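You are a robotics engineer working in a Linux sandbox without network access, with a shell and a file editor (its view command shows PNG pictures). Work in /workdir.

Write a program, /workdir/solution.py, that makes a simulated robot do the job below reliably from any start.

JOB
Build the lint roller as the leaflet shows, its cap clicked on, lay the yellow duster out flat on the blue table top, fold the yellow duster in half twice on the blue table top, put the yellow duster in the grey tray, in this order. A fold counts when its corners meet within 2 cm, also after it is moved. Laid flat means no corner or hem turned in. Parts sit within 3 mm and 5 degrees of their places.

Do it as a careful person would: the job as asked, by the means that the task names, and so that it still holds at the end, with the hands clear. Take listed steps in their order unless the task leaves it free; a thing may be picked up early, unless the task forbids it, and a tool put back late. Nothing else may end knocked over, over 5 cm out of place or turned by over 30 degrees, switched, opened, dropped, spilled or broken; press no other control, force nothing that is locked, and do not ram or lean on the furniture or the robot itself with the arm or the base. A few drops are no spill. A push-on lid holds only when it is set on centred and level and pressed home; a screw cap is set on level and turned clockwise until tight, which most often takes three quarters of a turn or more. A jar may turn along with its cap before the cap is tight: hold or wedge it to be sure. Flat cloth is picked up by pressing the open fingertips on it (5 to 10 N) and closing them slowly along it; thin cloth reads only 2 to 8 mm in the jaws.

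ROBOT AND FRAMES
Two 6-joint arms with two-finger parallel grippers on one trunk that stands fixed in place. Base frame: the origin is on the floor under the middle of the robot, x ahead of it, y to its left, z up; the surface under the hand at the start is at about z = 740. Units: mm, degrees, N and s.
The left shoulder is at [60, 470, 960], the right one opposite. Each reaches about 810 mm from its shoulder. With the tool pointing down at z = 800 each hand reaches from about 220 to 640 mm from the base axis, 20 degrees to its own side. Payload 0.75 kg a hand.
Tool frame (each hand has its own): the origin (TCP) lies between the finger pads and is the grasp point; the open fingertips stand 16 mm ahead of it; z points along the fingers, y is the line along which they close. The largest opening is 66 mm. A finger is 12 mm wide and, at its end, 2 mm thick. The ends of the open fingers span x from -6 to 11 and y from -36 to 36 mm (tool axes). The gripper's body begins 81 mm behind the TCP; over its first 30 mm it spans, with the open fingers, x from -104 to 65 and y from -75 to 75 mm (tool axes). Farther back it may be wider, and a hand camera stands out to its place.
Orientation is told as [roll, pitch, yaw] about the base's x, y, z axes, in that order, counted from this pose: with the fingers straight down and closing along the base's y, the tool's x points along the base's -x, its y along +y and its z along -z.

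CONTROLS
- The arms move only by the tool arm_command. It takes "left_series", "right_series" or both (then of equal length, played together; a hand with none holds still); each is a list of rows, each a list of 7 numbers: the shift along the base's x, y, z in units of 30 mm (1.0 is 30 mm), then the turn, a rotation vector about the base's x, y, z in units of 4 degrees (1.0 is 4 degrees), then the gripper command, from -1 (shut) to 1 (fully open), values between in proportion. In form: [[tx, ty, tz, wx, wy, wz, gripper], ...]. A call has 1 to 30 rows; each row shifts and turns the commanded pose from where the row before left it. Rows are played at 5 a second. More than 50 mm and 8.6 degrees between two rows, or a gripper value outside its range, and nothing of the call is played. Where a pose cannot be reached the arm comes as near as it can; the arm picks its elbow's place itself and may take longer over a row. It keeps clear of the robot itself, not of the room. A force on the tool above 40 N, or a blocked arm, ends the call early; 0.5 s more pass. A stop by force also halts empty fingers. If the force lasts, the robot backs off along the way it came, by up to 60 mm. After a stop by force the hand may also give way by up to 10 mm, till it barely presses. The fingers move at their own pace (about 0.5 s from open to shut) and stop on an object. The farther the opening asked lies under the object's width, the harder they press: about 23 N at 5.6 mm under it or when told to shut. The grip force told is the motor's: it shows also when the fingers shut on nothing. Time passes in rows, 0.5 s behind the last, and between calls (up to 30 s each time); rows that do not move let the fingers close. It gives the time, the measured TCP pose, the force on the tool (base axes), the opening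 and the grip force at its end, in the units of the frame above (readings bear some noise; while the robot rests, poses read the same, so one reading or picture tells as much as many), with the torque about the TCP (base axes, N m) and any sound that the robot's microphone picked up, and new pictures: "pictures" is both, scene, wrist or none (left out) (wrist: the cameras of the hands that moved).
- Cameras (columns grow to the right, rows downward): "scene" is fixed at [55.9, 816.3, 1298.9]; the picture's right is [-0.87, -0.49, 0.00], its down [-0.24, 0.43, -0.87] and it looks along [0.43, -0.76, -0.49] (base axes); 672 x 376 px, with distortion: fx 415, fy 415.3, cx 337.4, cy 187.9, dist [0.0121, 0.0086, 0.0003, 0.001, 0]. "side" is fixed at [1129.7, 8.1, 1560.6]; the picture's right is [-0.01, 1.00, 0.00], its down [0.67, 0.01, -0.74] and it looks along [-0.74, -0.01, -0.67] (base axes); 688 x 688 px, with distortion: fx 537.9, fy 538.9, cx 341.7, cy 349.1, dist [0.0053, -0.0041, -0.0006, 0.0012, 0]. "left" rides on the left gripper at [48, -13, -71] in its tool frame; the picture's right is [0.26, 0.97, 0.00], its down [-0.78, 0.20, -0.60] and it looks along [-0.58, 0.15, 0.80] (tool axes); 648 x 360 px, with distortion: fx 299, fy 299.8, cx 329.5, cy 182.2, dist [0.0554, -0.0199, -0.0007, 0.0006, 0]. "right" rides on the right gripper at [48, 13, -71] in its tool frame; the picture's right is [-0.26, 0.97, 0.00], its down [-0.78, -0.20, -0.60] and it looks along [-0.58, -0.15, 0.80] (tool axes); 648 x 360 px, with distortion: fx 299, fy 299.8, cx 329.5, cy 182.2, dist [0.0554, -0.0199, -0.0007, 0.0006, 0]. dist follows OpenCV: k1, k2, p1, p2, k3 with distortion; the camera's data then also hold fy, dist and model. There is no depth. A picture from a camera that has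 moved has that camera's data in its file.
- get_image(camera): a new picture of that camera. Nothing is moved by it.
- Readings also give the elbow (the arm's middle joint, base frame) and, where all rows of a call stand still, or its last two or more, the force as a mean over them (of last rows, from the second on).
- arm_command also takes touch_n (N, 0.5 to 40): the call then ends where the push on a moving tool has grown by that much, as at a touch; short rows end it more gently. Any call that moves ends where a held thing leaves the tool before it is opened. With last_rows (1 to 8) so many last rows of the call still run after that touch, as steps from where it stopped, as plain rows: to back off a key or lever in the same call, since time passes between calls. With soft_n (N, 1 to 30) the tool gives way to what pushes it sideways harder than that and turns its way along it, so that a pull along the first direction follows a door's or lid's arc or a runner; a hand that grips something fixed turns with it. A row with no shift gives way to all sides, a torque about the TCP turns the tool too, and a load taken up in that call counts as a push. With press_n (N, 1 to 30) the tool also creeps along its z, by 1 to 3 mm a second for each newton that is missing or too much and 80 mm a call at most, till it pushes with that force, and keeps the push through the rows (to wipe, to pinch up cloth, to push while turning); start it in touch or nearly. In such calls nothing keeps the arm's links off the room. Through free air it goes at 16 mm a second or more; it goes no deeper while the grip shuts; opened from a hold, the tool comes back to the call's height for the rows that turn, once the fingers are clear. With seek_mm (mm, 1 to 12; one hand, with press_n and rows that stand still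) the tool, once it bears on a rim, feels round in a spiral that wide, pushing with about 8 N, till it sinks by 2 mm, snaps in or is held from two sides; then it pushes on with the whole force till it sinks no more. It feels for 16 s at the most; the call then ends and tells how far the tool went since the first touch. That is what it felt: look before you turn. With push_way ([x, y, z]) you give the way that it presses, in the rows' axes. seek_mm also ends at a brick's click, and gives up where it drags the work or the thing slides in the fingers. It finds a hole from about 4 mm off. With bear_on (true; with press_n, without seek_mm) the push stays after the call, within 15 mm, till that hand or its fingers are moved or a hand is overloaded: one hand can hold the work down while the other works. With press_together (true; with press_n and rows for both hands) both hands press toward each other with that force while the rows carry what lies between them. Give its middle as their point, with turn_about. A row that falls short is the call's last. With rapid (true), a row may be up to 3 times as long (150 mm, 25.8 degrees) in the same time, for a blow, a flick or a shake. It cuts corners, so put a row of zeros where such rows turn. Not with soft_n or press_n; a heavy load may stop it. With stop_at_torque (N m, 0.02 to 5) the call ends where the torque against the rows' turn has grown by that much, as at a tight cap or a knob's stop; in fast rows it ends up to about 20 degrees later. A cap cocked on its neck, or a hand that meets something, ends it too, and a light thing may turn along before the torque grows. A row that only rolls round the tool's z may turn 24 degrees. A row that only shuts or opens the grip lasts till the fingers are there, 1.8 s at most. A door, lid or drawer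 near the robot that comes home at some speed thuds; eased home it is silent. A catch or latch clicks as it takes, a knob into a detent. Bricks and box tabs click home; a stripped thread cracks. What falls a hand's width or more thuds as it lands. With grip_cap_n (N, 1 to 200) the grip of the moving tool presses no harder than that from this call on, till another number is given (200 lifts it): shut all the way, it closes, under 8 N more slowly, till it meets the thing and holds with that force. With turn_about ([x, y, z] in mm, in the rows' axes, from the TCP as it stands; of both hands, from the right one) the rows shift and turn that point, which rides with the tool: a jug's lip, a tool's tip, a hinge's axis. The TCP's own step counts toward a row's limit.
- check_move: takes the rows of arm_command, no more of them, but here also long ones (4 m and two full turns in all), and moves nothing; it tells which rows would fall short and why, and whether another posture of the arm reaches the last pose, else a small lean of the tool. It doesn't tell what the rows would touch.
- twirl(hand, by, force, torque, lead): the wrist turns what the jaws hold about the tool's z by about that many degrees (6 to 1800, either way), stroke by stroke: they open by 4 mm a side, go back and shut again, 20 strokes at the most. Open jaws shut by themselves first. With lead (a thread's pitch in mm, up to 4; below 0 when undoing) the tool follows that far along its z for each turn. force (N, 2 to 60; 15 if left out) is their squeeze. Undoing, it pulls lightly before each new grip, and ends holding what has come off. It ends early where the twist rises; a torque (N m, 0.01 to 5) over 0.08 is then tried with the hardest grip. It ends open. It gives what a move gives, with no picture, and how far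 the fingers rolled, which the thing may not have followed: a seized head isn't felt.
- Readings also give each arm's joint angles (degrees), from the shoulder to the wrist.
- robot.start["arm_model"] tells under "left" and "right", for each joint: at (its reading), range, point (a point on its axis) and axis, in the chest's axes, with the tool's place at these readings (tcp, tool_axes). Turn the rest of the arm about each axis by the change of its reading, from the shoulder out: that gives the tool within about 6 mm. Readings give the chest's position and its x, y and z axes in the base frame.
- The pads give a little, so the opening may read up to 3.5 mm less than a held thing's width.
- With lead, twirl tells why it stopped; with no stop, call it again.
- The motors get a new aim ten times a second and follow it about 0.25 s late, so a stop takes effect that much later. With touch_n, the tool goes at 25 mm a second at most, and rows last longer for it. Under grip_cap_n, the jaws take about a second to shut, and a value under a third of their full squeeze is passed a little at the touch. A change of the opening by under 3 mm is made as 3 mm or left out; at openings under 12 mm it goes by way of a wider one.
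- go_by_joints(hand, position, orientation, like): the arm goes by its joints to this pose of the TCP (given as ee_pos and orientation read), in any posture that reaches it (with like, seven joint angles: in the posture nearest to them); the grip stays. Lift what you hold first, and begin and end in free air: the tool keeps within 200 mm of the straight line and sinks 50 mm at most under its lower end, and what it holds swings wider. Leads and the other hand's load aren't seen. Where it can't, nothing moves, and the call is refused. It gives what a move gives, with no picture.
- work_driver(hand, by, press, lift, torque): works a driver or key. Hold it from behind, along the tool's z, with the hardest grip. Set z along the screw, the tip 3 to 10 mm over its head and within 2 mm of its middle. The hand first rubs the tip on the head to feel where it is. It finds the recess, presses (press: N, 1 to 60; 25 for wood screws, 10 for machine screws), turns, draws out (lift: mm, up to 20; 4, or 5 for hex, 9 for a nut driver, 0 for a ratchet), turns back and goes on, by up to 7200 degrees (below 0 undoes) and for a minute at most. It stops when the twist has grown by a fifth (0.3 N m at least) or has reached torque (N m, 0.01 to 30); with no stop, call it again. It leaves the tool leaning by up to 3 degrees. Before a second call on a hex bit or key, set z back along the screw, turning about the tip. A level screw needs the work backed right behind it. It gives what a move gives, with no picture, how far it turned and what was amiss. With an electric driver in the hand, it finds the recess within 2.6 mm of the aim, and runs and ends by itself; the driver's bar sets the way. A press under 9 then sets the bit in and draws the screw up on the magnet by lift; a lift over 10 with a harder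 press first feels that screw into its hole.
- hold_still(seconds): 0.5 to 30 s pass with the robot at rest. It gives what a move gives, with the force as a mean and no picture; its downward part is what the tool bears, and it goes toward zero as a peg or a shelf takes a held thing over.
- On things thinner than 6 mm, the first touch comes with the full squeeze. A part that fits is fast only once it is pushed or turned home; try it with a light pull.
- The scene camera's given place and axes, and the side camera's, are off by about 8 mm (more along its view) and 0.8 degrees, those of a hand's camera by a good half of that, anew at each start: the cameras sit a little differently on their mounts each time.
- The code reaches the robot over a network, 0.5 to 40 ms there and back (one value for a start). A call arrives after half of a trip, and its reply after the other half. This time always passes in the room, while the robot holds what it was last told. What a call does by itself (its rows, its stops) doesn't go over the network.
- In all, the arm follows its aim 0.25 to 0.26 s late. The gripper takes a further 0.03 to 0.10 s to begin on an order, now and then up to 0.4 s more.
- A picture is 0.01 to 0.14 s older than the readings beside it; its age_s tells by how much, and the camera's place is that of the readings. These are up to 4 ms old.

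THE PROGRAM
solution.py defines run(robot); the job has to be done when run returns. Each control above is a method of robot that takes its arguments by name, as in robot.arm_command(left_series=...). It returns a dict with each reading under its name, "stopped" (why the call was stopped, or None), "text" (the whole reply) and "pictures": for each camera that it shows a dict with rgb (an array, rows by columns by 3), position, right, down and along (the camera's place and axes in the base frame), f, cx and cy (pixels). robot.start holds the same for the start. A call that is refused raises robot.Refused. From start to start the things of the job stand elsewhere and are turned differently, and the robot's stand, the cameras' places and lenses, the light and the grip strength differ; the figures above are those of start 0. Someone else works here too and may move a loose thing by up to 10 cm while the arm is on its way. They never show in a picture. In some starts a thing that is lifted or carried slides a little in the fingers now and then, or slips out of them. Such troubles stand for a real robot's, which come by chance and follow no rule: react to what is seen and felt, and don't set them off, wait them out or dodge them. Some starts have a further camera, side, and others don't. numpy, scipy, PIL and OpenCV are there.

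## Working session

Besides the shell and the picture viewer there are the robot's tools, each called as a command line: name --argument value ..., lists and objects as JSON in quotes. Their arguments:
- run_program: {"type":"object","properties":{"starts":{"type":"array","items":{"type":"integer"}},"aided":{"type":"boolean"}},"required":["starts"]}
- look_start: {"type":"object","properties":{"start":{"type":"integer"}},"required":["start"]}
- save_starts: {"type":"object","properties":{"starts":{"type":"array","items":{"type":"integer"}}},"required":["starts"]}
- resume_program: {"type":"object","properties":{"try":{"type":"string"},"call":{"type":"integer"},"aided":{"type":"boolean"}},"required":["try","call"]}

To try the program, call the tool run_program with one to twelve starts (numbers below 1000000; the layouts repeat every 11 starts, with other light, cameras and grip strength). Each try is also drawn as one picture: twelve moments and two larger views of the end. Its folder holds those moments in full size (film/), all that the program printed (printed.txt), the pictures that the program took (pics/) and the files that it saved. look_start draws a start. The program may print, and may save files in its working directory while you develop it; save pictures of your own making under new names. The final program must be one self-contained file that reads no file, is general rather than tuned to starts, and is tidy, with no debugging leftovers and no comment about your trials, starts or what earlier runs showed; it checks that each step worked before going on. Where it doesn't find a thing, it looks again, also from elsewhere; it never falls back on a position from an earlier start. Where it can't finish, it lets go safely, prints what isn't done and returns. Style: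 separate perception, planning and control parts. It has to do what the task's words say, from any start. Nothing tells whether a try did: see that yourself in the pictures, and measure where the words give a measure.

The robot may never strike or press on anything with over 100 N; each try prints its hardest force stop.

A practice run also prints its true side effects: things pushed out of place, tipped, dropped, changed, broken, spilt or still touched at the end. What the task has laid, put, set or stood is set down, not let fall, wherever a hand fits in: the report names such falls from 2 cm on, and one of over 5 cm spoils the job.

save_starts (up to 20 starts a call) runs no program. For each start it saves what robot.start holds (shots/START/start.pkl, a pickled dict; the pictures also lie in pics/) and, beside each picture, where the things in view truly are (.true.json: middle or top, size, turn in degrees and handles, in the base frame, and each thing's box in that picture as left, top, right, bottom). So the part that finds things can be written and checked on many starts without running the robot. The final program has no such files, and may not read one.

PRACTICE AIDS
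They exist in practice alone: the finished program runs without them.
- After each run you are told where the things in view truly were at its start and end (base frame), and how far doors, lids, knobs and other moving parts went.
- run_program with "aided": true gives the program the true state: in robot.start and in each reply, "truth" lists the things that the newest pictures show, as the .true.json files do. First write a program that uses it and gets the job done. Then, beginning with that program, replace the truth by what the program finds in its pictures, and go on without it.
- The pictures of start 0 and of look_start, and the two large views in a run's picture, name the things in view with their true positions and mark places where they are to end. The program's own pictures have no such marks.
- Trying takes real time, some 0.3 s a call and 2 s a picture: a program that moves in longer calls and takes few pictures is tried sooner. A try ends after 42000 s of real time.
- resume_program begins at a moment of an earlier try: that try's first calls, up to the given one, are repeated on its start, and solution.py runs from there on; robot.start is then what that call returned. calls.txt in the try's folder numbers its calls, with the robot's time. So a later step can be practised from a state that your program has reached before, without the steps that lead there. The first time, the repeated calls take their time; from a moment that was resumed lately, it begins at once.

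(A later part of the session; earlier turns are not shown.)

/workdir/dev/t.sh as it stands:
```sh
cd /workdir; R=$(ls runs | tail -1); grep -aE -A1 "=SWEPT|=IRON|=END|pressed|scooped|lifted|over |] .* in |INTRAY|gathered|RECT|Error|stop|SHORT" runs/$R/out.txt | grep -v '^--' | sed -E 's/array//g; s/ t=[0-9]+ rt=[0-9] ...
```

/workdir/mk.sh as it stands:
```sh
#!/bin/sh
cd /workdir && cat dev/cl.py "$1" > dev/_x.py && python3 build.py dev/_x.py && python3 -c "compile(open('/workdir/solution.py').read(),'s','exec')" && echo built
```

```bash
cd /workdir && sed -n 300,380p src/e_planning.py; cat src/c_scene.py
```

```text
        costs[np.ix_(turns[turn] < 15, norm(offsets - offsets[spot]) < 5)] = np.inf
    return best


def within_reach(arm, point, axes):
    """The tool's pose with its tips at a point, tipped outward from the axes no more than the reach asks."""
    side = at_height(toward(arm.outward(point) - 90), 0)
    low, high = 0.0, 85 - lean_of(Pose(point, axes))
    if arm.at_ease(tips_at(point, axes)):
        return tips_at(point, axes)
    for _ in range(9):
        tilt = (low + high) / 2
        low, high = (low, tilt) if arm.at_ease(tips_at(point, rot(tilt * side) @ axes)) else (tilt, high)
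    return tips_at(point, rot(high * side) @ axes)


def given_room(scene, arm, stop, way):
    """A stop of the shut fingers, moved along a way by as little as keeps the hand clear of the things on the table."""
    scene, points = copy(scene), hand_points(arm, 4)
    scene.arms = {}
    return max((stop.shifted(by * way) for by in range(0, 61, 10)),
               key=lambda moved: min(scene.room(arm, within_reach(arm, *moved), points), 18) - 0.05 * norm(moved.p - stop.p))


def plan_lead(arms, starts, stops, pace):
    """Paths on which the hands' tips go in step from stop to stop; a stop is a pose of the tips."""
    fine = {hand: [starts[hand]] for hand in stops}
    lasts = {hand: Pose(starts[hand].to_world(TIPS), starts[hand].R) for hand in stops}
    for goals in zip(*stops.values()):
        goals = dict(zip(stops, goals))
        count = max(len(straight(lasts[hand], goals[hand], 4, 1)) for hand in stops)
        for hand, share in product(stops, np.arange(1, count + 1) / count):
            fine[hand].append(within_reach(arms[hand], *between(lasts[hand], goals[hand], share)))
        lasts = goals
    steps = np.array([[a.step_to(b) for a, b in zip(path, path[1:])] for path in fine.values()])
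    rows = np.r_[0, np.cumsum(np.maximum(norm(steps[..., :3]) / pace, norm(steps[..., 3:]) / 5.5).max(0))]
    picked = np.interp(np.linspace(0, rows[-1], int(rows[-1]) + 2)[1:], rows, np.arange(len(rows)))
    return {hand: [between(path[int(k)], path[int(np.ceil(k))], k % 1) for k in picked] for hand, path in fine.items()}


# The free square of the table: the x of its near side and the y of its middle.
Ground = namedtuple("Ground", "near middle")
# From this x on, an upright hand that lays a hem down stays clear of the robot's base.
EASY_NEAR = 240


def plan_ground(scene):
    """The square beside the tray that leaves the most room to the tray, the other things and the table's edge."""
    first = scene.tray.p[1] + (TRAY_SIZE + CLOTH_SIZE) / 2
    square = box_points((0, CLOTH_SIZE), (-CLOTH_SIZE / 2, CLOTH_SIZE / 2), (CLOTH_Z, CLOTH_Z))

    def crowding(ground):
        others = scene.distance(square + [*ground, 0], ["tray"]).min()
        return ((40 - ground.middle + first) ** 2 + 2 * max(35 - others, 0) ** 2 + max(EASY_NEAR - ground.near, 0) ** 2
                + 4 * max(scene.front + 25 - ground.near, 0) ** 2)

    return min((Ground(near, first + gap) for near in range(206, 281, 2) for gap in range(14, 39, 2)), key=crowding)


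class Line(namedtuple("Line", "centre angle span")):
    """A level line between the hands: its middle, its heading from the right hand to the left, and its length."""

    def end(self, hand):
        return self.centre + SIDES[hand] * self.span / 2 * toward(self.angle)

    def shifted(self, by):
        return self._replace(centre=self.centre + by)

    def inward(self, hand):
        return self.angle + 90 * (1 + SIDES[hand])

    def azimuth(self, hand):
        """On a long line the hands face each other; on a short one they stand back to back."""
        return self.inward(hand) + 180 * (self.span < CLOTH_SIZE / 2)

    def lean(self, hand):
        """The lean at which a hand keeps clear of the other."""
        return 0 if self.span > CLOTH_SIZE / 2 else {"left": -10, "right": -8}[hand]

    def stops(self, way, steps):
        """For both hands, a stop for each step: a shift along the way and a height over the table."""


# ======================================================================================
# Perception: the things on the table
# ======================================================================================

PARTS_AREA = (180, -250), (700, 560)
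LEAFLET_SIZE = (195, 420, 265)
LEAFLET_LEAN = 36
TRAY_SIZE, TRAY_RIM, TRAY_FLOOR = 250, 770.0, 744.0


def find_parts(views, name, low, high, spread=(4, 4, 3, 1.5, 1.5, 1)):
    """The (view, fit) pairs that agree on where a standing thing is."""
    sightings = [(view, fit) for view in views for fit in find_standing(view, name, low, high, spread)
                 if fit.quality > 0.45]
    group = agreeing(sightings, 4.5 * spread[0])
    return group if any(fit.quality > 0.6 for _, fit in group) else []


def others_than(bodies, *names):
    return [body for name, body in bodies.items() if name not in names]


def sight(bodies, view, name):
    """A standing part as the view shows it at or near its known place, or None."""
    known = bodies[name]
    near = find_standing(view, name, known.pose.p[:2] - 60, known.pose.p[:2] + 60, (3, 3, 2, 1, 1, 1))
    guesses = [Body(name, known.pose.shifted([x, y, 0])) for x, y in product((0, -5, 5), repeat=2)]
    fits = [fit_body(view, body, (2, 2, 2, 0.7, 0.7, 1), 8, others_than(bodies, name))
            for body in guesses + [fit.body for fit in near if fit.quality > 0.4]]
    best = max(fits, key=lambda fit: fit.quality * (len(fit.match.points) >= 25))
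    note('sight',name,round(best.quality,2),len(best.match.points),best.body.pose.p-known.pose.p) #D
    if best.quality < 0.55 or len(best.match.points) < 25:
        return None
    return Body(name, Pose(best.body.pose.p, np.eye(3)))


def still_there(bodies, view, name):
    fit = fit_body(view, bodies[name], (2, 2, 1.5, 0.5, 0.5, 1), 4, others_than(bodies, name))
    return fit.quality > 0.6 and len(fit.match.points) >= 25


def fit_held(view, body, spread, others=(), search=True):
    """Fit a part in the fingers, which close along its y axis; it may have slid or turned between them."""
    def fit(x=0, z=0, turn=0, wider=0.0):
        return fit_body(view, body, spread + wider * np.array([1, 0, 1, 0, 2, 0]), 6 if search else 4, others,
                        flats=True, pivot=HOLDS[body.name].height, start=[x, 0, z, 0, turn, 0], swell=0.3)

    near = fit()
    if near.quality > 0.66 or not search:
        return near
    far = max((fit(*start, wider=6.0) for start in product((-6, 0, 6), (-12, -6, 0, 6), (-12, 0, 12))),
              key=lambda fit: fit.quality * (len(fit.match.points) > 0.7 * len(near.match.points)))
    return far if far.quality > max(near.quality + 0.12, 0.6) else near


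def contrast_map(views, colour, grid):
    """From 1 where the views show the colour at the grid's points to -1 where they show the table."""
    total, count = np.zeros(grid.shape[:2], np.float32), 0.5
    for view in views:
        pixels = view.project(grid)
        total += view.sample((view.colours[colour] - view.colours["table"]) * view.free, pixels)
        count = count + view.sample(view.free.astype(np.float32), pixels)
    return total / count


def find_patch(views, colour, low, high, z, inside, around, turns):
    """The pose at which a rectangle shows a colour and the rest of a larger one shows the table.

    The rectangles are (lowest x, highest x, half the width in y) in the pose's own frame.
    """
    pitch = 4.0
    grid = level_grid(low, high, z, pitch)
    contrast = contrast_map(views, colour, grid)
    offsets = np.moveaxis(np.mgrid[-62:63, -62:63], 0, -1) * pitch
    best = 0.45, None
    for turn in turns:
        x, y = offsets @ toward(turn), np.abs(offsets @ toward(turn + 90))
        core, whole = ((x > a) & (x < b) & (y < c) for a, b, c in (inside, around))
        kernel = core / core.sum() - (whole & ~core) / (whole & ~core).sum()
        score = cv2.filter2D(contrast, -1, kernel.astype(np.float32), borderType=cv2.BORDER_CONSTANT)
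        if score.max() > best[0]:
            best = score.max(), Pose(grid.reshape(-1, 3)[score.argmax()], rot([0, 0, turn]))
    return best[1]


def find_leaflet(views):
    """The middle of the foot of the leaflet's face, with x pointing away from the robot."""
    half = LEAFLET_SIZE[1] / 2
    return find_patch(views, "white", (380, -250), (850, 750), TABLE_Z,
                      (0, 30, half), (-30, 30, half + 20), range(-30, 31, 2))


def find_tray(views):
    """The middle of the tray at the height of its rim."""
    half = TRAY_SIZE / 2
    return find_patch(views, "grey", (150, -750), (750, -50), TRAY_RIM,
                      (-half, half, half), (-half - 25, half + 25, half + 25), range(-44, 45, 2))


def find_table_front(views):
    """The x at which the table begins."""
    grid = level_grid((140, -300), (420, 300), TABLE_Z, 2.0)
    table, seen = np.zeros((2, len(grid)))
    for view in views:
        pixels = view.project(grid)
        table += view.sample(view.colours["table"] * view.free, pixels).sum(1)
        seen += view.sample(view.free.astype(np.float32), pixels).sum(1)
    return grid[np.cumsum(table / np.maximum(seen, 1) - 0.25).argmin(), 0, 0]
```

```bash
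cd /workdir && cat src/h_roller.py src/g_survey.py; cat dev/spy.py 2>/dev/null | head -120; cat build.py
```

```text
# ======================================================================================
# The job: the lint roller
# ======================================================================================

BUILDER, WATCHER = "left", "right"


def find_again(rig, names):
    """Look round until each of the loose parts is seen at its known place or found elsewhere."""
    bodies, views, missing = rig.scene.bodies, [], set(names)
    for pose in PART_VIEWS[BUILDER][4:] + PART_VIEWS[BUILDER][:4] + SECOND_VIEWS:
        views += tour(rig, BUILDER, [pose])
        missing -= {name for name in missing if name in bodies and still_there(bodies, views[-1], name)}
        for name in sorted(missing) if len(views) >= 3 else ():
            pairs = find_parts(views, name, *PARTS_AREA)
            if len(pairs) >= 2:
                old=bodies.get(name) #D
                bodies[name] = Body(name, upright(np.median([face_centre(fit.body) for _, fit in pairs], 0)))
                missing.remove(name)
                note('found',name,bodies[name].pose.p,len(pairs),old and old.pose.p) #D
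        if not missing:
            return
    raise Failure("can't find the " + " and the ".join(sorted(missing)) + " standing on the table")


def reach_for(rig, name):
    """Bring the open fingers before a part, as seen from there. Returns the pose that holds it."""
    scene = rig.scene
    for _ in range(5):
        rating, grasp = plan_grasp(scene, rig.arms[BUILDER], scene.bodies[name])
        note('grasp',name,round(rating),round(heading(grasp.R[:,2])),rig.arms[BUILDER].joints(grasp)) #D
        if rating < -3:
            raise Failure(f"there is no room to take the {name}")
        rig.travel(BUILDER, backed_off(grasp), opening=OPEN)
        body = sight(scene.bodies, rig.look(BUILDER), name)
        if body is None:
            find_again(rig, [name])
            continue
        moved = body.pose.p - scene.bodies[name].pose.p
        scene.bodies[name] = body
        if norm(moved) < 7:
            return grasp.shifted(moved)
    raise Failure(f"the {name} doesn't stay in view")


def pick(rig, name, grasp):
    """Move the open fingers forward round an upright part and close them. Returns whether they hold it."""
    hold = HOLDS[name]
    for left in (45, 25, 12, 5, 0):
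        rig.move(BUILDER, backed_off(grasp, left), pace=15, rest=0)
    rig.settle(BUILDER, grasp, 1.5, 4)
    rig.grip([BUILDER], min(hold.width + 12, OPEN), 1, grip_cap_n=hold.squeeze)
    rig.grip([BUILDER], hold.width - 8, 5, gradually=True)
    rig.grip([BUILDER], SHUT)
    note('width',rig.width(BUILDER),rig.reply['left_finger_force'],rig.pose(BUILDER).p-grasp.p) #D
    if abs(rig.width(BUILDER) - hold.width) > 5:
        let_go(rig)
        return False
    tool = rig.pose(BUILDER)
    in_hand = tool.inverse() @ Pose(rig.scene.bodies.pop(name).pose.p, rot([0, 0, heading(tool.R[:, 1]) - 90]))
    rig.held[BUILDER] = Body(name, in_hand.shifted([0, -in_hand.to_world(hold.height * UP)[1], 0]))
    return True


def let_go(rig):
    rig.grip([BUILDER], min(rig.width(BUILDER) + 18, OPEN), 3, gradually=True, grip_cap_n=200)
    rig.held[BUILDER] = None
    rig.move(BUILDER, backed_off(rig.pose(BUILDER)), pace=15, opening=OPEN)


def check_stand(scene, view, trust, carried=()):
    """Bring the handle's pose up to date; it has a little play in its holder."""
    handle = Body("handle", scene.bodies["stand"].pose)
    spread = trust * np.array([1, 1, 0.6, 0.15, 0.15, 1])
    fit = fit_body(view, handle, spread, 6, [*others_than(scene.bodies, "stand"), *carried], pivot=150)
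    note('stand',round(fit.quality,2),len(fit.match.points),LAST[:5]) #D
    if fit.quality > 0.6 and len(fit.match.points) >= 40:
        shift = fit.body.pose.to_world(200 * UP) - handle.pose.to_world(200 * UP)
        for name, body in scene.bodies.items():
            if norm((body.pose.p - handle.pose.p)[:2]) < 10:
                scene.bodies[name] = Body(name, body.pose.shifted(shift))


class Fitting:
    """Lowers the held part along the stand's axis onto its seat, while the other hand's camera watches."""

    # Where to aim, along and across the fingers, when the part doesn't go in at once.
    AIMS = [(0, 0), (0, 0), (0, 1.5), (0, -1.5), (1.5, 0), (-1.5, 0), (0, 3), (0, -3), (0, 0)]

    def __init__(self, rig):
        self.rig, self.scene = rig, rig.scene
        self.name = rig.held[BUILDER].name
        self.seat, self.hold = SEATS[self.name], HOLDS[self.name]
        _, self.azimuth = plan_placing(self.scene, rig.arms[BUILDER], rig.held[BUILDER])
        self.origin = self.part().pose
        self.level = rot([0, 0, self.azimuth])
        self.aim = np.zeros(3)
        self.lag = 0.0
        self.trace=[]; note('placing',round(_),round(self.azimuth)) #D

    def holds(self):
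        return self.rig.held[BUILDER] is not None and abs(self.rig.width(BUILDER) - self.hold.width) < 6

    def part(self):
        if not self.holds():
            raise Setback(f"the {self.name} has slipped out of the fingers")
        return Body(self.name, self.rig.pose(BUILDER) @ self.rig.held[BUILDER].pose)

    def foot(self):
        """Where the part's foot is on the stand: along the fingers, across them and up."""
        return (self.part().pose.p - self.scene.bodies["stand"].pose.p) @ self.level

    def goal(self, height, tilt=0.0):
        place = on_stand(self.scene, height).shifted(self.level @ self.aim)
        return carrying(self.rig.held[BUILDER], Pose(place.p, rot(tilt * self.level[:, 1])), self.azimuth)

    def note_part(self, pose):
        self.rig.held[BUILDER] = Body(self.name, self.rig.pose(BUILDER).inverse() @ pose)

    def look_along(self, trust):
        """See the part and the stand by the hand's own camera, which tells best what lies across the fingers."""
        view = self.rig.look(BUILDER)
        fit = fit_held(view, self.part(), (0.4, 1.5, 0.6, 2, 1, 1), others_than(self.scene.bodies))
        note('along',round(fit.quality,2),self.part().pose.step_to(fit.body.pose),self.rig.width(BUILDER)) #D
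        if fit.quality > 0.5:
            self.note_part(fit.body.pose)
        if trust:
            check_stand(self.scene, view, trust, [self.part()])

    def look_across(self, held=True):
        """See by the other hand's camera how the part stands to its guide. Returns the part's foot, or None."""
        view, bodies = self.rig.look(WATCHER), self.scene.bodies
        view.mask_fingers(self.rig.pose(BUILDER), self.rig.width(BUILDER))
        part = self.part() if held else bodies[self.name]
        others = {name: body for name, body in bodies.items() if name != "stand"} | {self.name: part}
        handle = Body("handle", bodies["stand"].pose)
        for guide, spread, reach in ((handle, 4, 12), (handle, 1.5, 4), (others.get(self.seat.guide), 1, 4)):
            if guide is not None:
                top = height_of(guide.name)
                fit = fit_body(view, guide, spread * np.array([1, 1, 0.6, 0.2, 0.2, 1]), reach,
                               others_than(others, guide.name), pivot=top - 30)
                note('  guide',guide.name,round(fit.quality,2),len(fit.match.points),LAST[:5]) #D
                if fit.quality > 0.55:
                    view.camera = view.camera.shifted(guide.pose.to_world(top * UP) - fit.body.pose.to_world(top * UP))
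        fit = fit_held(view, part, (2, 0.3, 2, 0.3, 2, 1), others_than(others, self.name), height_of(self.name) > 50)
        note('across',round(fit.quality,2),len(fit.match.points),part.pose.step_to(fit.body.pose)) #D
        if fit.quality < 0.7 or len(fit.match.points) < 20:
            return None
        if held:
            self.note_part(fit.body.pose)
        return (fit.body.pose.p - handle.pose.p) @ self.level

    def step(self, down, gain):
        """Go down a little, and take back a share of the error to the side."""
        before = self.foot()
        x, y, _ = before - self.aim
        self.rig.shift(BUILDER, self.level @ [-gain * x, -gain * y, -down], pace=6, rest=0)
        self.lag = max(0.0, self.lag + down - 1.1 * (before - self.foot())[2])
        self.trace.append(self.foot()) #D

    def descend(self, height, stride, patience):
        """Go down to a height. Returns False where the command gets ahead of the part by patience."""
        while self.foot()[2] > height:
            if self.lag > patience:
                return False
            self.step(np.clip(self.foot()[2] - height - 4, 2, stride), 0.3)
        return True

    def ease(self, rise=0.0):
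        self.rig.shift(BUILDER, max(self.lag + rise, 0) * UP, pace=8, rest=0)
        self.lag = 0.0

    def arrive(self):
        """Come to the stand by way of a place from which it shows beside the part."""
        self.rig.shift(BUILDER, 25 * UP, pace=8, rest=0)
        aside = 0 if self.name in ("ring", "cap") else 70
        lookouts = [self.goal(self.seat.clear + HOVER).shifted(self.level @ [-100, y, 0]) for y in (aside, -aside)]
        self.rig.travel(BUILDER, max(lookouts, key=lambda pose: min(self.rig.arms[BUILDER].leeway(pose), 0)))
        self.look_along(1.5)
        self.rig.move(BUILDER, self.goal(self.seat.clear + HOVER + 8), pace=20)
        self.rig.travel(WATCHER, plan_watching(self.scene, self.rig.arms[WATCHER], self.azimuth))

    def sink_to(self, height):
        """Come down to a height in free air, and close in on the aim."""
        for _ in range(14):
            gap = self.foot()[2] - height
            if gap < 1 and norm((self.foot() - self.aim)[:2]) < 0.6:
                break
            self.step(np.clip(0.5 * gap, 0, 5), 0.7)
        self.lag = 0.0

    def line_up(self):
        """Look at the part above the stand from both sides, then bring it just over its guide."""
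        for height in (HOVER + 8, HOVER):
            self.rig.move(BUILDER, self.goal(self.seat.clear + height), pace=8, rest=0)
        self.look_along(0.8)
        self.look_across()
        for height in (HOVER - 5, HOVER - 10):
            self.rig.move(BUILDER, self.goal(self.seat.clear + height, self.seat.tilt), pace=8, rest=0)
        self.sink_to(self.seat.entry + 10)
        self.look_across()
        self.sink_to(self.seat.entry + (1.2 if self.seat.tilt else 3))

    def hook(self):
        """Draw a tilted sleeve's low rim against its guide, and set the sleeve upright about that rim."""
        self.aim[0] -= 5.5
        self.sink_to(self.seat.entry + 1.2)
        for share in (0.75, 0.5, 0.25, 0):
            self.rig.move(BUILDER, self.goal(self.seat.entry - 3 + 4 * share, share * self.seat.tilt), rest=0)
            self.trace.append(self.foot()) #D

    def enter(self):
        """Bring the part onto its guide."""
        for along, across in self.AIMS:
            self.aim = np.array([along + (3.5 if self.seat.tilt else 0), across, 0.0])
            self.line_up()
            note('lined',*self.trace); self.trace=[] #D
            if self.seat.tilt:
                self.hook()
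            ok=self.descend(self.seat.entry - (6 if self.seat.guide == "handle" else 12), 2, 9); note('ENTER',self.name,ok,*self.trace); self.trace=[] #D
            if self.descend(self.seat.entry - (6 if self.seat.guide == "handle" else 12), 2, 9):
                self.aim = np.zeros(3)
                self.look_along(0)
                self.look_across()
                if self.foot()[2] < self.seat.entry - 3 and norm(self.foot()[:2]) < 5:
                    return
            self.ease(4)
            self.rig.shift(BUILDER, (self.seat.clear + HOVER - self.foot()[2]) * UP, pace=8)
        raise Setback(f"the {self.name} doesn't go onto the handle")

    def click(self):
        """Press the cap down until it is heard to click."""
        self.rig.heard.clear()
        while self.lag < 55 and self.rig.force(BUILDER)[2] < 33:
            self.step(3, 0.7)
            if any(word in sound for sound in self.rig.heard for word in ("snap", "click")):
                return True
        return False

    def push_home(self):
        """Bring the part from its guide's top to its seat."""
        for _ in range(6):
            if self.name != "cap":
                self.descend(self.seat.home - 4, 12, 7)
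            clicked = self.name == "cap" and self.click()
            note('pushed',clicked,round(self.lag),*self.trace[::2],self.foot()); self.trace=[] #D
            self.ease(-4)
            if clicked:
                return
            self.look_along(0)
            self.look_across()
            if self.name != "cap" and self.foot()[2] < self.seat.home + 2.5:
                return
            self.rig.move(BUILDER, self.goal(self.foot()[2] + 4), pace=4)
        raise Setback(f"the {self.name} doesn't go home")

    def leave(self):
        """Let go, and look whether the part is on the stand. Returns its height over its seat, or None."""
        let_go(self.rig)
        seated = Body(self.name, Pose(self.scene.bodies["stand"].pose.p + self.seat.home * UP, self.level))
        self.scene.bodies[self.name] = seated
        check_stand(self.scene, self.rig.look(BUILDER), 1.5)
        foot = self.look_across(held=False)
        note('SEATED',self.name,foot,self.seat.home) #D
        return None if foot is None else foot[2] - self.seat.home

    def take_again(self, gap):
        """Take hold of the part, which has stayed a gap above its seat, and bring it home."""
        body = self.scene.bodies[self.name] = Body(self.name, self.scene.bodies[self.name].pose.shifted(gap * UP))
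        if pick(self.rig, self.name, holding(body, self.azimuth, self.hold.leans[0])):
            self.push_home()

    def put_back(self):
        """Draw the part off the stand and set it down where it stood."""
        rig = self.rig
        rig.shift(BUILDER, max(self.seat.clear + HOVER - self.foot()[2], 0) * UP, pace=8)
        rig.travel(WATCHER, PARKED[WATCHER])
        goal = carrying(rig.held[BUILDER], self.origin, heading(self.origin.R[:, 0]))
        rig.travel(BUILDER, goal.shifted(40 * UP))
        for rise in (20, 8, 3, 0, -1):
            rig.move(BUILDER, goal.shifted(rise * UP), pace=5, rest=0)
        let_go(rig)
        self.scene.bodies[self.name] = Body(self.name, upright(self.origin.p))

    def run(self):
        """Returns whether the part is on its seat; in any case the hand has let go of it."""
        try:
            self.arrive()
            self.enter()
            self.push_home()
            gap = self.leave()
            if gap is not None and gap > 3:
                self.take_again(gap)
                self.leave()
            return True
        except Setback as setback:
            print(f"Trying again: {setback}.")
        if self.holds():
            self.put_back()
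            return False
        gap = self.leave()
        if gap is None:
            del self.scene.bodies[self.name]
        elif gap > 2:
            self.take_again(gap)
            self.leave()
        return gap is not None


def build_roller(rig):
    for index, name in enumerate(PARTS):
        for attempt in range(4):
            if index or attempt or not all(part in rig.scene.bodies for part in PARTS):
                find_again(rig, PARTS[index:])
            seated = pick(rig, name, reach_for(rig, name)) and Fitting(rig).run()
            rig.travel(WATCHER, PARKED[WATCHER])
            if seated:
                break
        else:
            raise Failure(f"the {name} can't be put on the handle")
        checkpoint(rig,name); print({n:(t['centre'],t['tilt']) for n,t in SPY[0].truth.items() if n in ('stand',name)}) #D
    park(rig)


# ======================================================================================
# The job: looking round
# ======================================================================================

def looking(x, y, z, azimuth, lean):
    return Pose(np.array([x, y, z], float), tool_axes(azimuth, lean))


PARKED = {"left": looking(300, 470, 1080, 0, 0), "right": looking(300, -440, 1080, 0, 0)}
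PART_VIEWS = {
    "left": [looking(330, 240, 1080, 0, 0), looking(370, 170, 1050, -10, -19), looking(320, 100, 1040, -50, -8),
             looking(370, 120, 1050, 55, -5), looking(370, 290, 1070, 0, -24), looking(380, 400, 1060, -25, -20),
             looking(430, 420, 1050, -95, 0), looking(280, 360, 1040, -15, 12)],
    "right": [looking(340, 0, 1050, 75, 15), looking(410, 0, 1010, 95, 18), looking(300, -20, 1010, 95, 5),
              looking(330, -60, 1060, 30, 5)],
}
TRAY_VIEWS = [looking(380, -300, 1080, 0, -15), looking(380, -420, 1080, 0, -20), looking(400, -280, 1070, -70, -10)]
SECOND_TRAY_VIEWS = [looking(430, -520, 1080, -40, -10), looking(470, -330, 1080, 0, 0), looking(400, -200, 1080, 0, -15)]
SECOND_VIEWS = [looking(450, 330, 1060, 0, -15), looking(430, 130, 1050, -30, 0), looking(330, 330, 1050, -100, -15),
                looking(330, 150, 1050, 70, -15), looking(350, 60, 1030, -60, 0)]


def tour(rig, hand, poses):
    views = []
    for pose in poses:
        rig.travel(hand, pose)
        views.append(rig.look(hand))
    return views


def park(rig, hands=HANDS):
    """Take the hands out of the way; one that the other arm has held up goes on afterward."""
    for hand in 2 * list(hands):
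        if norm(rig.pose(hand).p - PARKED[hand].p) > 45 or rig.openings[hand] != OPEN:
            rig.travel(hand, PARKED[hand], opening=OPEN)


def locate_tray(rig):
    """Find the tray where it stands now."""
    views = []
    for poses in (TRAY_VIEWS, SECOND_TRAY_VIEWS):
        views += tour(rig, "right", poses)
        tray = find_tray(views)
        if tray is not None:
            note('tray',tray.p,round(heading(tray.R[:,0]))) #D
            rig.scene.tray = tray
            return
    if rig.scene.tray is None:
        raise Failure("can't find the tray")


def survey(rig):
    """Calibrate the arms and their cameras, and find everything on the table."""
    scene = rig.scene
    tray_views = tour(rig, "right", TRAY_VIEWS)
    views = tour(rig, "left", PART_VIEWS["left"])
    rig.travel("left", PARKED["left"])
    views += tour(rig, "right", PART_VIEWS["right"])
    rig.travel("right", PARKED["right"])
    for arm in rig.arms.values():
        if not any(calibrate_mount(view) for view in tray_views + views if view.arm is arm):
            print(f"The {arm.hand} camera keeps its nominal place: the fingers don't show well.")
    for view in tray_views + views:
        view.refresh()
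    sightings = {name: find_parts(views, name, *PARTS_AREA, spread=(10, 10, 10, 3, 3, 1)) for name in LOOKS}
    if min(map(len, sightings.values())) < 2:
        views += tour(rig, "left", SECOND_VIEWS)
        sightings = {name: find_parts(views, name, *PARTS_AREA, spread=(10, 10, 10, 3, 3, 1)) for name in LOOKS}
    if not sightings["stand"]:
        raise Failure("can't find the roller's handle")
    scene.bodies = calibrate_joints(rig.arms.values(), {name: pairs for name, pairs in sightings.items() if pairs})
    for view in tray_views + views:
        view.refresh()
    scene.leaflet, scene.tray = find_leaflet(views), find_tray(tray_views)
    scene.front = find_table_front(tray_views + views)
import glob,sys
src=''.join(open(f).read() for f in sorted(glob.glob('/workdir/src/[a-z]_*.py')))
open('/workdir/dev/sol.py','w').write(src)
if len(sys.argv)>1:
    if sys.argv[1]=='final': src=''.join(l for l in src.splitlines(True) if not l.rstrip().endswith('#D'))
    extra='' if sys.argv[1]=='final' else open('/workdir/dev/hooks.py').read()+(open(sys.argv[1]).read() if sys.argv[1]!='dev' else '')
    open('/workdir/solution.py','w').write(src+extra)
```

save_starts --starts '[0]'

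```text
shots/0: start.pkl, pics/000_scene.true.json, pics/000_right.true.json, pics/000_left.true.json, pics/000_side.true.json
```

```bash
cd /workdir && cat dev/hooks.py dev/x_all.py; ls dev/x_*.py; ls runs | tail -15
```

```text
# ---------------- development hooks (never in the final file) ----------------
import sys, pickle, time, traceback, os
np.set_printoptions(suppress=True, linewidth=200, precision=1)
NAMES={'lint roller handle':'stand','bearing ring':'ring','roller drum':'drum','fresh lint roll':'roll','roller end cap':'cap','roller cover':'cover','yellow duster':'duster','grey tray':'tray','leaflet':'leaflet'}
class Spy:
    def __init__(s, robot):
        s.r=robot; s.start=robot.start; s.Refused=robot.Refused; s.log=[]; s.truth={}; s.n=0; s.t0=time.time(); s.keep('start',{},robot.start)
    def keep(s,name,kw,r):
        d={k:v for k,v in r.items() if k!='text'}; d['call']=name; d['n']=s.n; d['kw']=kw
        f=sys._getframe(2); tags=[]
        while f and f.f_code.co_name!='run': tags.append(f.f_code.co_name); f=f.f_back
        d['tag']='/'.join(tags[::-1])
        if RIG[0] is not None: d['arms']={h:(a.offsets.copy(),tuple(a.mount)) for h,a in RIG[0].arms.items()}
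        if d.get('pictures'): d['pictures']={c:{**p,'rgb':cv2.imencode('.jpg',np.asarray(p['rgb']),[1,95,cv2.IMWRITE_JPEG_SAMPLING_FACTOR,cv2.IMWRITE_JPEG_SAMPLING_FACTOR_444])[1]} for c,p in d['pictures'].items()}
        s.log.append(d)
        for t in r.get('truth',[]):
            if t['name'] in NAMES: s.truth[NAMES[t['name']]]=t
        if r.get('stopped') or r.get('heard'): print(f'  [{s.n}] {d["tag"]} stop:',r.get('stopped'),'| sound:',r.get('heard'))
    def __getattr__(s,name):
        def call(**kw):
            r=getattr(s.r,name)(**kw); s.n+=1; s.keep(name,kw,r); return r
        return call
RIG=[None]; SPY=[None]
def note(*a): print(f'[{SPY[0].n}] t={RIG[0].reply["time_s"]:.0f} rt={time.time()-SPY[0].t0:.0f}',*a)
def plain(x):
    if isinstance(x,Body): return ('B',x.name,tuple(x.pose))
    if isinstance(x,Pose): return ('P',tuple(x))
    return x
def unplain(x):
    if isinstance(x,tuple) and isinstance(x[0],str): return Body(x[1],Pose(*x[2])) if x[0]=='B' else Pose(*x[1])
    return x
def checkpoint(rig,name):
    st=dict(n=SPY[0].n,arms={h:(a.offsets,tuple(a.mount)) for h,a in rig.arms.items()},openings=dict(rig.openings),held={h:plain(b) for h,b in rig.held.items()},
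            bodies={n:plain(b) for n,b in rig.scene.bodies.items()},leaflet=plain(rig.scene.leaflet),tray=plain(rig.scene.tray),front=rig.scene.front)
    pickle.dump(st,open(f'ck_{name}.pkl','wb')); note('checkpoint',name)
def restore(rig,path):
    st=pickle.load(open(path,'rb'))
    for h,(o,m) in st['arms'].items(): rig.arms[h].offsets=o; rig.arms[h].mount=Pose(*m)
    rig.openings=st['openings']; rig.held={h:unplain(b) for h,b in st['held'].items()}
    rig.scene.bodies={n:unplain(b) for n,b in st['bodies'].items()}; rig.scene.leaflet=unplain(st['leaflet']); rig.scene.tray=unplain(st['tray'])
    SPY[0].n=st['n']; rig.scene.front=st.get('front') or rig.scene.bodies['stand'].pose.p[0]-280
def run(robot):
    sys.stdout=open('out.txt','w',buffering=1)
    spy=SPY[0]=Spy(robot); rig=RIG[0]=Rig(spy)
    try: main(rig,spy)
    except Exception: traceback.print_exc(file=sys.stdout)
    pickle.dump(spy.log,open('log.pkl','wb'))
def main(rig,spy):
    try:
        for done in do_job(rig): note('DONE',done)
    except Failure: traceback.print_exc(limit=-2,file=sys.stdout)
    clear_hands(rig)
dev/x_all.py
dev/x_build.py
dev/x_c1.py
dev/x_c2.py
dev/x_c3.py
dev/x_carry.py
dev/x_edge.py
dev/x_f1.py
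dev/x_f2.py
dev/x_f5.py
dev/x_ff.py
dev/x_g1.py
dev/x_g2.py
dev/x_g3.py
dev/x_g4.py
dev/x_g5.py
dev/x_g6.py
dev/x_k1.py
dev/x_k2.py
dev/x_k3.py
dev/x_l2.py
dev/x_l3.py
dev/x_lay.py
dev/x_lv.py
dev/x_m2.py
dev/x_m3.py
dev/x_n1.py
dev/x_p1.py
dev/x_p2.py
dev/x_p3.py
dev/x_p4.py
dev/x_peck.py
dev/x_pick.py
dev/x_q1.py
dev/x_r1.py
dev/x_r2.py
dev/x_r3.py
dev/x_r4.py
dev/x_r5.py
dev/x_s1.py
dev/x_s2.py
dev/x_s5.py
dev/x_s6.py
dev/x_servo.py
dev/x_step.py
dev/x_survey.py
dev/x_t1.py
dev/x_t2.py
122_start109
122_start110
122_start111
123_start112
123_start113
123_start114
123_start115
123_start116
123_start117
123_start118
123_start119
123_start120
123_start121
123_start122
123_start123
```

```bash
cd /workdir && cp -r src src_bak_123 && cat > dev/x_conc.py <<'E'
def main(rig,spy):
    print(time.time())
    for k in range(6): rig.robot.get_image(camera='scene')
    print(time.time())
E
./mk.sh dev/x_conc.py
```

```text
built
```

resume_program --try "123_start114" --call 2 --aided true

```text
start 114: the program ran to its end; ended at 4 s after 6 calls; force stops 0; side effects: none; picture: runs/125_start114/film.png
truly, at the start (base frame, mm): roller drum middle [251.0, 101.0, 784.0], turned -35.0 degrees; bearing ring middle [523.0, 111.0, 746.0], turned -113.0 degrees; fresh lint roll middle [421.0, 366.0, 790.0], turned -69.0 degrees; roller cover middle [262.0, 370.0, 802.0], turned 33.0 degrees; roller end cap middle [434.0, 210.0, 749.0], turned 3.0 degrees; yellow duster middle [494.0, -39.0, 763.0], its own corners [[543.0, 60.0, 745.0], [477.0, -35.0, 741.0], [392.0, -90.0, 742.0], [566.0, -65.0, 742.0]], 18% lying open; blue table top top [560.0, 5.0, 740.0], turned -90.0 degrees; tray top [390.0, -340.0, 744.0], turned -90.0 degrees; lint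 roller handle middle [490.0, 275.0, 849.0], turned -90.0 degrees; leaflet middle [713.0, 274.0, 873.0], turned -107.0 degrees; grey tray middle [390.0, -340.0, 755.0], turned -90.0 degrees
truly, at the end (base frame, mm): roller drum middle [251.0, 101.0, 784.0], turned -35.0 degrees; bearing ring middle [523.0, 111.0, 746.0], turned -113.0 degrees; fresh lint roll middle [421.0, 366.0, 790.0], turned -69.0 degrees; roller cover middle [262.0, 370.0, 802.0], turned 33.0 degrees; roller end cap middle [434.0, 210.0, 749.0], turned 3.0 degrees; yellow duster middle [494.0, -39.0, 763.0], its own corners [[543.0, 60.0, 745.0], [477.0, -35.0, 741.0], [392.0, -90.0, 742.0], [566.0, -65.0, 742.0]], 18% lying open; blue table top top [560.0, 5.0, 740.0], turned -90.0 degrees; tray top [390.0, -340.0, 744.0], turned -90.0 degrees; lint roller handle middle [490.0, 275.0, 849.0], turned -90.0 degrees; grey tray middle [390.0, -340.0, 755.0], turned -90.0 degrees; leaflet middle [713.0, 274.0, 873.0], turned -107.0 degrees
```

resume_program --try "123_start112" --call 2 --aided true

```text
start 112: the program ran to its end; ended at 3 s after 6 calls; force stops 0; side effects: none; picture: runs/126_start112/film.png
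truly, at the start (base frame, mm): roller drum middle [417.0, 47.0, 784.0], turned 107.0 degrees; bearing ring middle [592.0, 145.0, 746.0], turned -58.0 degrees; fresh lint roll middle [532.0, 341.0, 790.0], turned 6.0 degrees; roller cover middle [389.0, 171.0, 802.0], turned 59.0 degrees; roller end cap middle [491.0, 131.0, 749.0], turned -148.0 degrees; yellow duster middle [489.0, -119.0, 763.0], its own corners [[559.0, -13.0, 761.0], [481.0, -103.0, 741.0], [383.0, -135.0, 741.0], [559.0, -143.0, 760.0]], 20% lying open; blue table top top [610.0, -45.0, 740.0], turned -90.0 degrees; tray top [440.0, -390.0, 744.0], turned -90.0 degrees; lint roller handle middle [540.0, 225.0, 849.0], turned -90.0 degrees
truly, at the end (base frame, mm): roller drum middle [417.0, 47.0, 784.0], turned 107.0 degrees; bearing ring middle [592.0, 145.0, 746.0], turned -58.0 degrees; fresh lint roll middle [532.0, 341.0, 790.0], turned 6.0 degrees; roller cover middle [389.0, 171.0, 802.0], turned 59.0 degrees; roller end cap middle [491.0, 131.0, 749.0], turned -148.0 degrees; yellow duster middle [489.0, -119.0, 763.0], its own corners [[559.0, -13.0, 761.0], [481.0, -103.0, 741.0], [383.0, -135.0, 741.0], [559.0, -143.0, 760.0]], 20% lying open; blue table top top [610.0, -45.0, 740.0], turned -90.0 degrees; tray top [440.0, -390.0, 744.0], turned -90.0 degrees; lint roller handle middle [540.0, 225.0, 849.0], turned -90.0 degrees; grey tray middle [440.0, -390.0, 755.0], turned -90.0 degrees
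```

```bash
cd /workdir && for r in $(ls runs | tail -2); do echo $r; cat runs/$r/out.txt; done
```

```text
125_start114
1799014192.4251122
1799014194.7350903
126_start112
1799014216.0969005
1799014218.3188004
```

```bash
cd /workdir && for r in runs/122_*; do if grep -aq "=FOLD2" $r/out.txt; then echo "== $r"; sed -n '/=FOLD2/,$p' $r/out.txt | grep -aE "=FOLD2|pressed|scooped|level|=SWEPT|=END|\] .* in |GAPS|INTRAY" | sed -E 's/array//g; s/ t=[0-9]+ rt=[0-9]+//; s/\[\[[0-9]+, -?[0-9]+, 7.*open/ open/' | cut -c1-150 | head -21; fi; done
```

```text
== runs/122_start100
[842] =FOLD2  open 0.27 top 759.0 
[842] GAPS [ 6.  9. 12. 13. 16. 18.] rel [[-6, 7, 1], [-5, -2, 0], [0, -5, 0], [11, 0, 0]]
[855] GAPS [ 6.  9. 12. 13. 16. 18.]
[871] GAPS [ 5.  9. 13. 14. 17. 19.]
[883] level right 1.5:56 2.4:54 3.3:36 4.0:-25 3.6:2
[885] pressed [ 494.5 -133.3  745. ] 1.8772665679766825  open 0.27 top 759.0 
[885] GAPS [ 7. 10. 12. 14. 18. 19.] rel [[7, 7, 4], [-3, 6, -2], [-5, -1, -1], [2, -11, 0]]
  [886] main/do_job/put_in_tray/take_packet/gather/play stop: stopped in row 22 (right hand): the held thing left the tool; the commanded pose is now 
[893] scooped 3.6 [ 476.5 -117.3  761.2]  open 0.26 top 780.0 
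[893] GAPS [10. 12. 13. 24. 25. 33.] rel [[16, 12, 13], [1, -8, -14], [-6, 2, 2], [-12, -6, 0]]
[897] in [ 486.  -382.5  772.1]  open 0.28 top 796.0 
[897] GAPS [  9.  26.  34. 233. 235. 238.] rel [[55, -33, 16], [-115, 133, -22], [33, -47, 4], [28, -54, 3]]
[903] =SWEPT  open 0.3 top 796.0 
[903] GAPS [ 11.  39.  50. 260. 263. 264.] rel [[64, -33, 9], [-122, 153, 1], [26, -64, -5], [32, -56, -5]]
[915] GAPS [ 13.  37.  49. 258. 260. 262.] rel [[64, -33, 5], [-124, 150, 2], [25, -63, -4], [34, -54, -4]]
[928] GAPS [ 15.  35.  50. 258. 260. 263.] rel [[65, -33, 3], [-125, 149, 3], [25, -63, -3], [36, -53, -3]]
[933] GAPS [ 15.  35.  50. 258. 260. 263.]
== runs/122_start101
[1035] =FOLD2  open 0.26 top 759.0 
[1035] GAPS [ 3. 10. 10. 10. 12. 14.] rel [[8, 1, 2], [-4, 3, -2], [-6, 1, -6], [1, -6, 6]]
[1048] GAPS [ 3. 10. 10. 10. 12. 14.]
[1065] GAPS [ 4.  9.  9. 10. 13. 15.]
[1074] level right 1.4:47 2.1:38 2.9:34 3.4:-12
[1076] pressed [ 488.9 -175.   744.3] 1.8772665679766825  open 0.26 top 759.0 
[1076] GAPS [ 2.  8. 10. 11. 11. 13.] rel [[1, -7, 5], [3, 4, -2], [2, 6, -9], [-5, -2, 7]]
[1084] scooped 3.9 [ 474.7 -164.5  751.4]  open 0.24 top 784.0 
[1084] GAPS [ 4.  6.  9. 11. 13. 15.] rel [[-4, -4, -2], [2, 4, -4], [2, 8, -15], [1, -8, 21]]
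[1088] in [ 486.6 -438.6  757.7]  open 0.26 top 792.0 
[1088] GAPS [ 2.  8. 10. 27. 28. 30.] rel [[-10, 0, -1], [-2, 7, -4], [20, -8, -16], [-8, 1, 22]]
[1094] =SWEPT  open 0.27 top 767.0 
[1094] GAPS [ 5.  7. 13. 16. 18. 21.] rel [[2, -11, 1], [-4, 6, -5], [2, 10, -9], [1, -6, 13]]
[1108] GAPS [ 5.  7. 16. 17. 21. 22.] rel [[3, -12, 2], [-5, 8, -4], [1, 10, -8], [2, -6, 10]]
[1120] GAPS [ 6.  7. 16. 16. 21. 22.] rel [[3, -12, 2], [-6, 7, -5], [0, 10, -8], [3, -6, 10]]
[1125] GAPS [ 6.  7. 16. 16. 21. 22.]
[1125] INTRAY [[-87.0, -82.0], [92.0, -82.0], [92.0, 101.0], [-84.0, 96.0]]
[1126] =END  open 0.27 top 764.0 
[1126] GAPS [ 6.  7. 16. 16. 21. 22.] rel [[3, -12, 2], [-6, 7, -5], [0, 10, -8], [3, -6, 10]]
== runs/122_start106
[1372] =FOLD2  open 0.25 top 764.0 
[1372] GAPS [ 3.  3.  5. 18. 20. 21.] rel [[3, 5, 1], [0, 6, -2], [3, 2, 0], [-7, -13, 2]]
[1385] GAPS [ 3.  3.  5. 18. 20. 21.]
[1403] GAPS [ 2.  4.  5. 18. 20. 20.]
[1412] level right 1.3:59 1.9:38 3.1:31 3.4:-8
[1414] pressed [ 441.6 -278.1  743.5] 1.8772665679766825  open 0.26 top 761.0 
[1414] GAPS [ 2.  2.  4. 17. 19. 19.] rel [[5, -2, 0], [6, 0, -2], [3, -2, 0], [-13, 4, 2]]
[1422] scooped 4.0 [ 422.8 -260.2  753. ]  open 0.24 top 776.0 
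[1422] GAPS [ 4.  5.  6.  9. 11. 15.] rel [[7, 2, 12], [2, 2, -3], [-2, 0, -4], [-6, -5, -4]]
[1426] in [ 441.4 -537.6  759.5]  open 0.24 top 781.0 
[1426] GAPS [ 4.  5.  6.  9. 11. 15.] rel [[6, 4, 14], [2, 2, -3], [-2, -1, -5], [-6, -5, -5]]
[1432] =SWEPT  open 0.26 top 765.0 
[1432] GAPS [ 3.  4.  6. 11. 12. 14.] rel [[8, -5, 4], [0, 4, -2], [-2, 0, 3], [-5, 0, -4]]
[1445] GAPS [ 4.  5.  9. 12. 14. 15.] rel [[8, -5, 3], [0, 6, -2], [-2, 1, 2], [-6, -1, -3]]
[1457] GAPS [ 4.  6.  9. 11. 13. 14.] rel [[8, -4, 2], [-1, 6, -2], [-2, 0, 2], [-6, -2, -2]]
[1462] GAPS [ 4.  6.  9. 11. 13. 14.]
[1462] INTRAY [[-81.0, -87.0], [99.0, -83.0], [93.0, 98.0], [-84.0, 92.0]]
[1463] =END  open 0.26 top 763.0 
[1463] GAPS [ 4.  6.  9. 11. 13. 14.] rel [[8, -4, 2], [-1, 6, -2], [-2, 0, 2], [-6, -2, -2]]
== runs/122_start107
[953] =FOLD2  open 0.26 top 759.0 
[953] GAPS [ 5.  6.  6.  9. 10. 14.] rel [[7, 0, 2], [-3, 2, -1], [2, 0, -4], [-7, -2, 2]]
[966] GAPS [ 5.  6.  6.  9. 10. 14.]
[982] GAPS [ 5.  5.  5.  9. 10. 14.]
[993] level right 1.4:62 2.2:51 3.2:25 3.7:-28 3.3:19 3.4:5
[995] pressed [ 439.6 -231.8  743.8] 1.8772665679766825  open 0.26 top 759.0 
[995] GAPS [ 4.  5.  5.  9. 10. 14.] rel [[2, -7, 3], [0, 2, -1], [0, -3, -5], [-2, 7, 3]]
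[1003] scooped 3.2 [ 417.8 -214.2  753.5]  open 0.25 top 783.0 
[1003] GAPS [ 4.  8. 10. 32. 33. 39.] rel [[-8, 2, 15], [-7, 12, -12], [19, -17, -23], [-5, 4, 19]]
[1007] in [ 436.9 -484.3  759.5]  open 0.29 top 789.0 
[1007] GAPS [  4.   6.   9. 226. 226. 227.] rel [[35, -45, 18], [41, -38, -10], [-115, 125, -28], [39, -41, 20]]
[1013] =SWEPT  open 0.31 top 788.0 
[1013] GAPS [ 18.  23.  28. 255. 261. 273.] rel [[45, -62, 10], [35, -47, -6], [-134, 144, -10], [55, -36, 4]]
[1025] GAPS [ 23.  25.  32. 258. 267. 283.] rel [[48, -66, 6], [36, -44, -3], [-140, 145, -7], [57, -35, 4]]
[1037] GAPS [ 24.  26.  33. 267. 277. 293.] rel [[52, -66, 6], [38, -44, -3], [-151, 145, -7], [60, -34, 3]]
[1042] GAPS [ 24.  26.  33. 267. 277. 293.]
== runs/122_start108
[1246] =FOLD2  open 0.26 top 759.0 
[1246] GAPS [ 4.  4.  5.  8.  8. 12.] rel [[6, 0, -6], [-2, -2, 9], [-6, 2, 6], [2, 0, -8]]
[1259] GAPS [ 4.  4.  5.  8.  8. 12.]
[1275] GAPS [ 4.  4.  5.  8.  8. 12.]
[1285] level right 1.4:58 2.2:51 3.0:17 3.4:-16 3.3:-1
[1287] pressed [ 431.6 -232.3  743.4] 1.8772665679766825  open 0.26 top 758.0 
[1287] GAPS [ 4.  4.  5.  8.  8. 12.] rel [[3, -5, -7], [-2, 1, 9], [-1, 6, 6], [1, -2, -8]]
[1295] scooped 4.3 [ 414.  -216.1  749.6]  open 0.24 top 780.0 
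[1295] GAPS [1. 3. 5. 5. 6. 6.] rel [[0, 3, -12], [2, -3, 14], [-2, -2, 16], [0, 3, -18]]
[1299] in [ 431.6 -487.7  763.3]  open 0.24 top 794.0 
[1299] GAPS [0. 4. 4. 4. 6. 6.] rel [[2, 1, -12], [-1, -2, 14], [-4, 0, 16], [2, 1, -18]]
[1305] =SWEPT  open 0.25 top 766.0 
[1305] GAPS [ 1.  4.  5. 18. 21. 21.] rel [[4, -4, -10], [4, -5, 10], [4, 0, 11], [-12, 9, -10]]
[1317] GAPS [ 1.  4.  5. 21. 21. 22.] rel [[4, -5, -8], [4, -4, 8], [6, 0, 8], [-12, 10, -8]]
[1330] GAPS [ 1.  5.  6. 21. 23. 23.] rel [[4, -5, -8], [3, -6, 6], [5, 0, 10], [-13, 10, -8]]
[1335] GAPS [ 1.  5.  6. 21. 23. 23.]
[1335] INTRAY [[-78.0, -76.0], [98.0, -80.0], [98.0, 97.0], [-78.0, 102.0]]
[1336] =END  open 0.26 top 762.0 
[1336] GAPS [ 1.  5.  6. 21. 23. 23.] rel [[4, -5, -8], [3, -6, 6], [5, 0, 10], [-13, 10, -8]]
```

```bash
cd /workdir && for r in runs/123_* runs/122_*; do if grep -aq "checkpoint turned" $r/out.txt; then echo "== $r"; sed -n '/checkpoint turned/,/=FOLD2/p' $r/out.txt | grep -aE "=FLAP" | sed -E 's/array//g; s/ t=[0-9]+ rt=[0-9]+//' | cut -c1-170 | head -2; fi; done
```

```text
== runs/123_start112
[832]   =FLAP right [33.  28.5] seen 26 0.103 w 2.7 h 9 moved [19.  2.] rel []
[850]   =FLAP left [33.4 29.1] seen 25 0.151 w 2.7 h 7 moved [22.  2.] rel [[9.0, -38.0, 13.0], [0.0, -18.0, 10.0]]
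== runs/123_start113
[895]   =FLAP right [31.8 28.2] seen 30 0.107 w 5.0 h 8 moved [23.  2.] rel []
[913]   =FLAP left [33.3 32.2] seen 25 0.056 w 2.5 h 5 moved [19.  3.] rel [[5.0, -33.0, 5.0], [3.0, -14.0, 6.0]]
== runs/123_start114
[716]   =FLAP right [39.2 29.9] seen 39 0.085 w 3.1 h 7 moved [18.  0.] rel []
[734]   =FLAP left [34.9 27.8] seen 18 0.12 w 3.7 h 13 moved [8. 3.] rel [[-6.0, -24.0, 7.0], [-3.0, 3.0, 13.0]]
== runs/123_start117
[884]   =FLAP right [33.4 23.3] seen 23 0.145 w 11.2 h 9 moved [18.  0.] rel []
[906]   =FLAP left [36.1 35.2] seen 21 0.124 w 11.2 h 11 moved [12.  0.] rel [[-11.0, -25.0, 10.0], [-10.0, -23.0, -5.0]]
== runs/123_start118
[1005]   =FLAP right [30.9 25.5] seen 26 0.07 w 3.2 h 9 moved [23.  3.] rel []
[1024]   =FLAP left [35.1 28. ] seen 26 0.077 w 8.5 h 5 moved [20.  7.] rel [[-6.0, -20.0, 21.0], [-5.0, 13.0, 13.0]]
== runs/123_start119
[1103]   =FLAP right [33.4 23.2] seen 29 0.122 w 4.1 h 8 moved [22.  5.] rel []
[1121]   =FLAP left [34.9 27.3] seen 24 0.048 w 2.7 h 7 moved [22.  6.] rel [[-1.0, -10.0, 30.0], [-7.0, -24.0, 5.0]]
== runs/123_start120
[889]   =FLAP right [33.4 22.1] seen 28 0.105 w 3.6 h 10 moved [21.  3.] rel []
[910]   =FLAP left [34.2 28.7] seen 27 0.129 w 3.8 h 8 moved [17.  3.] rel [[-11.0, -15.0, 8.0], [-16.0, -19.0, -2.0]]
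== runs/123_start121
[870]   =FLAP right [33.4 21.4] seen 29 0.14 w 4.2 h 10 moved [22.  3.] rel []
[888]   =FLAP left [35.  30.3] seen 24 0.067 w 3.1 h 8 moved [19.  6.] rel [[3.0, -10.0, 21.0], [0.0, -16.0, 11.0]]
== runs/122_start100
[734]   =FLAP right [31.4 27.1] seen 25 0.145 w 4.4 h 9 moved [22. -2.] rel []
[758]   =FLAP left [35.8 28.6] seen 21 0.115 w 2.6 h 6 moved [18.  1.] rel [[6.0, -25.0, 10.0], [-0.0, -24.0, 18.0]]
== runs/122_start101
[940]   =FLAP right [34.7 25.1] seen 26 0.128 w 8.6 h 8 moved [21. -1.] rel []
[962]   =FLAP left [37.8 36.6] seen 25 0.034 w 3.1 h 8 moved [12.  3.] rel [[-9.0, -25.0, 14.0], [-9.0, -20.0, 3.0]]
== runs/122_start106
[1267]   =FLAP right [38.7 30.7] seen None 0.016 w 4.2 h 8 moved [19.  0.] rel []
[1289]   =FLAP left [34.9 25.5] seen 12 0.085 w 3.0 h 7 moved [17.  3.] rel [[-4.0, -13.0, 16.0], [-2.0, 3.0, 11.0]]
== runs/122_start107
[847]   =FLAP right [35.2 24.5] seen 38 0.076 w 4.7 h 9 moved [20.  1.] rel []
[868]   =FLAP left [37.  27.2] seen 33 0.136 w 2.9 h 7 moved [17.  3.] rel [[-8.0, -22.0, 27.0], [-2.0, -9.0, 16.0]]
== runs/122_start108
[1159]   =FLAP right [33.3 22.4] seen 32 0.149 w 5.3 h 8 moved [20.  1.] rel []
[1178]   =FLAP left [33.  32.5] seen 31 0.112 w 4.7 h 6 moved [20.  4.] rel [[-12.0, -25.0, 4.0], [-7.0, -27.0, -3.0]]
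```

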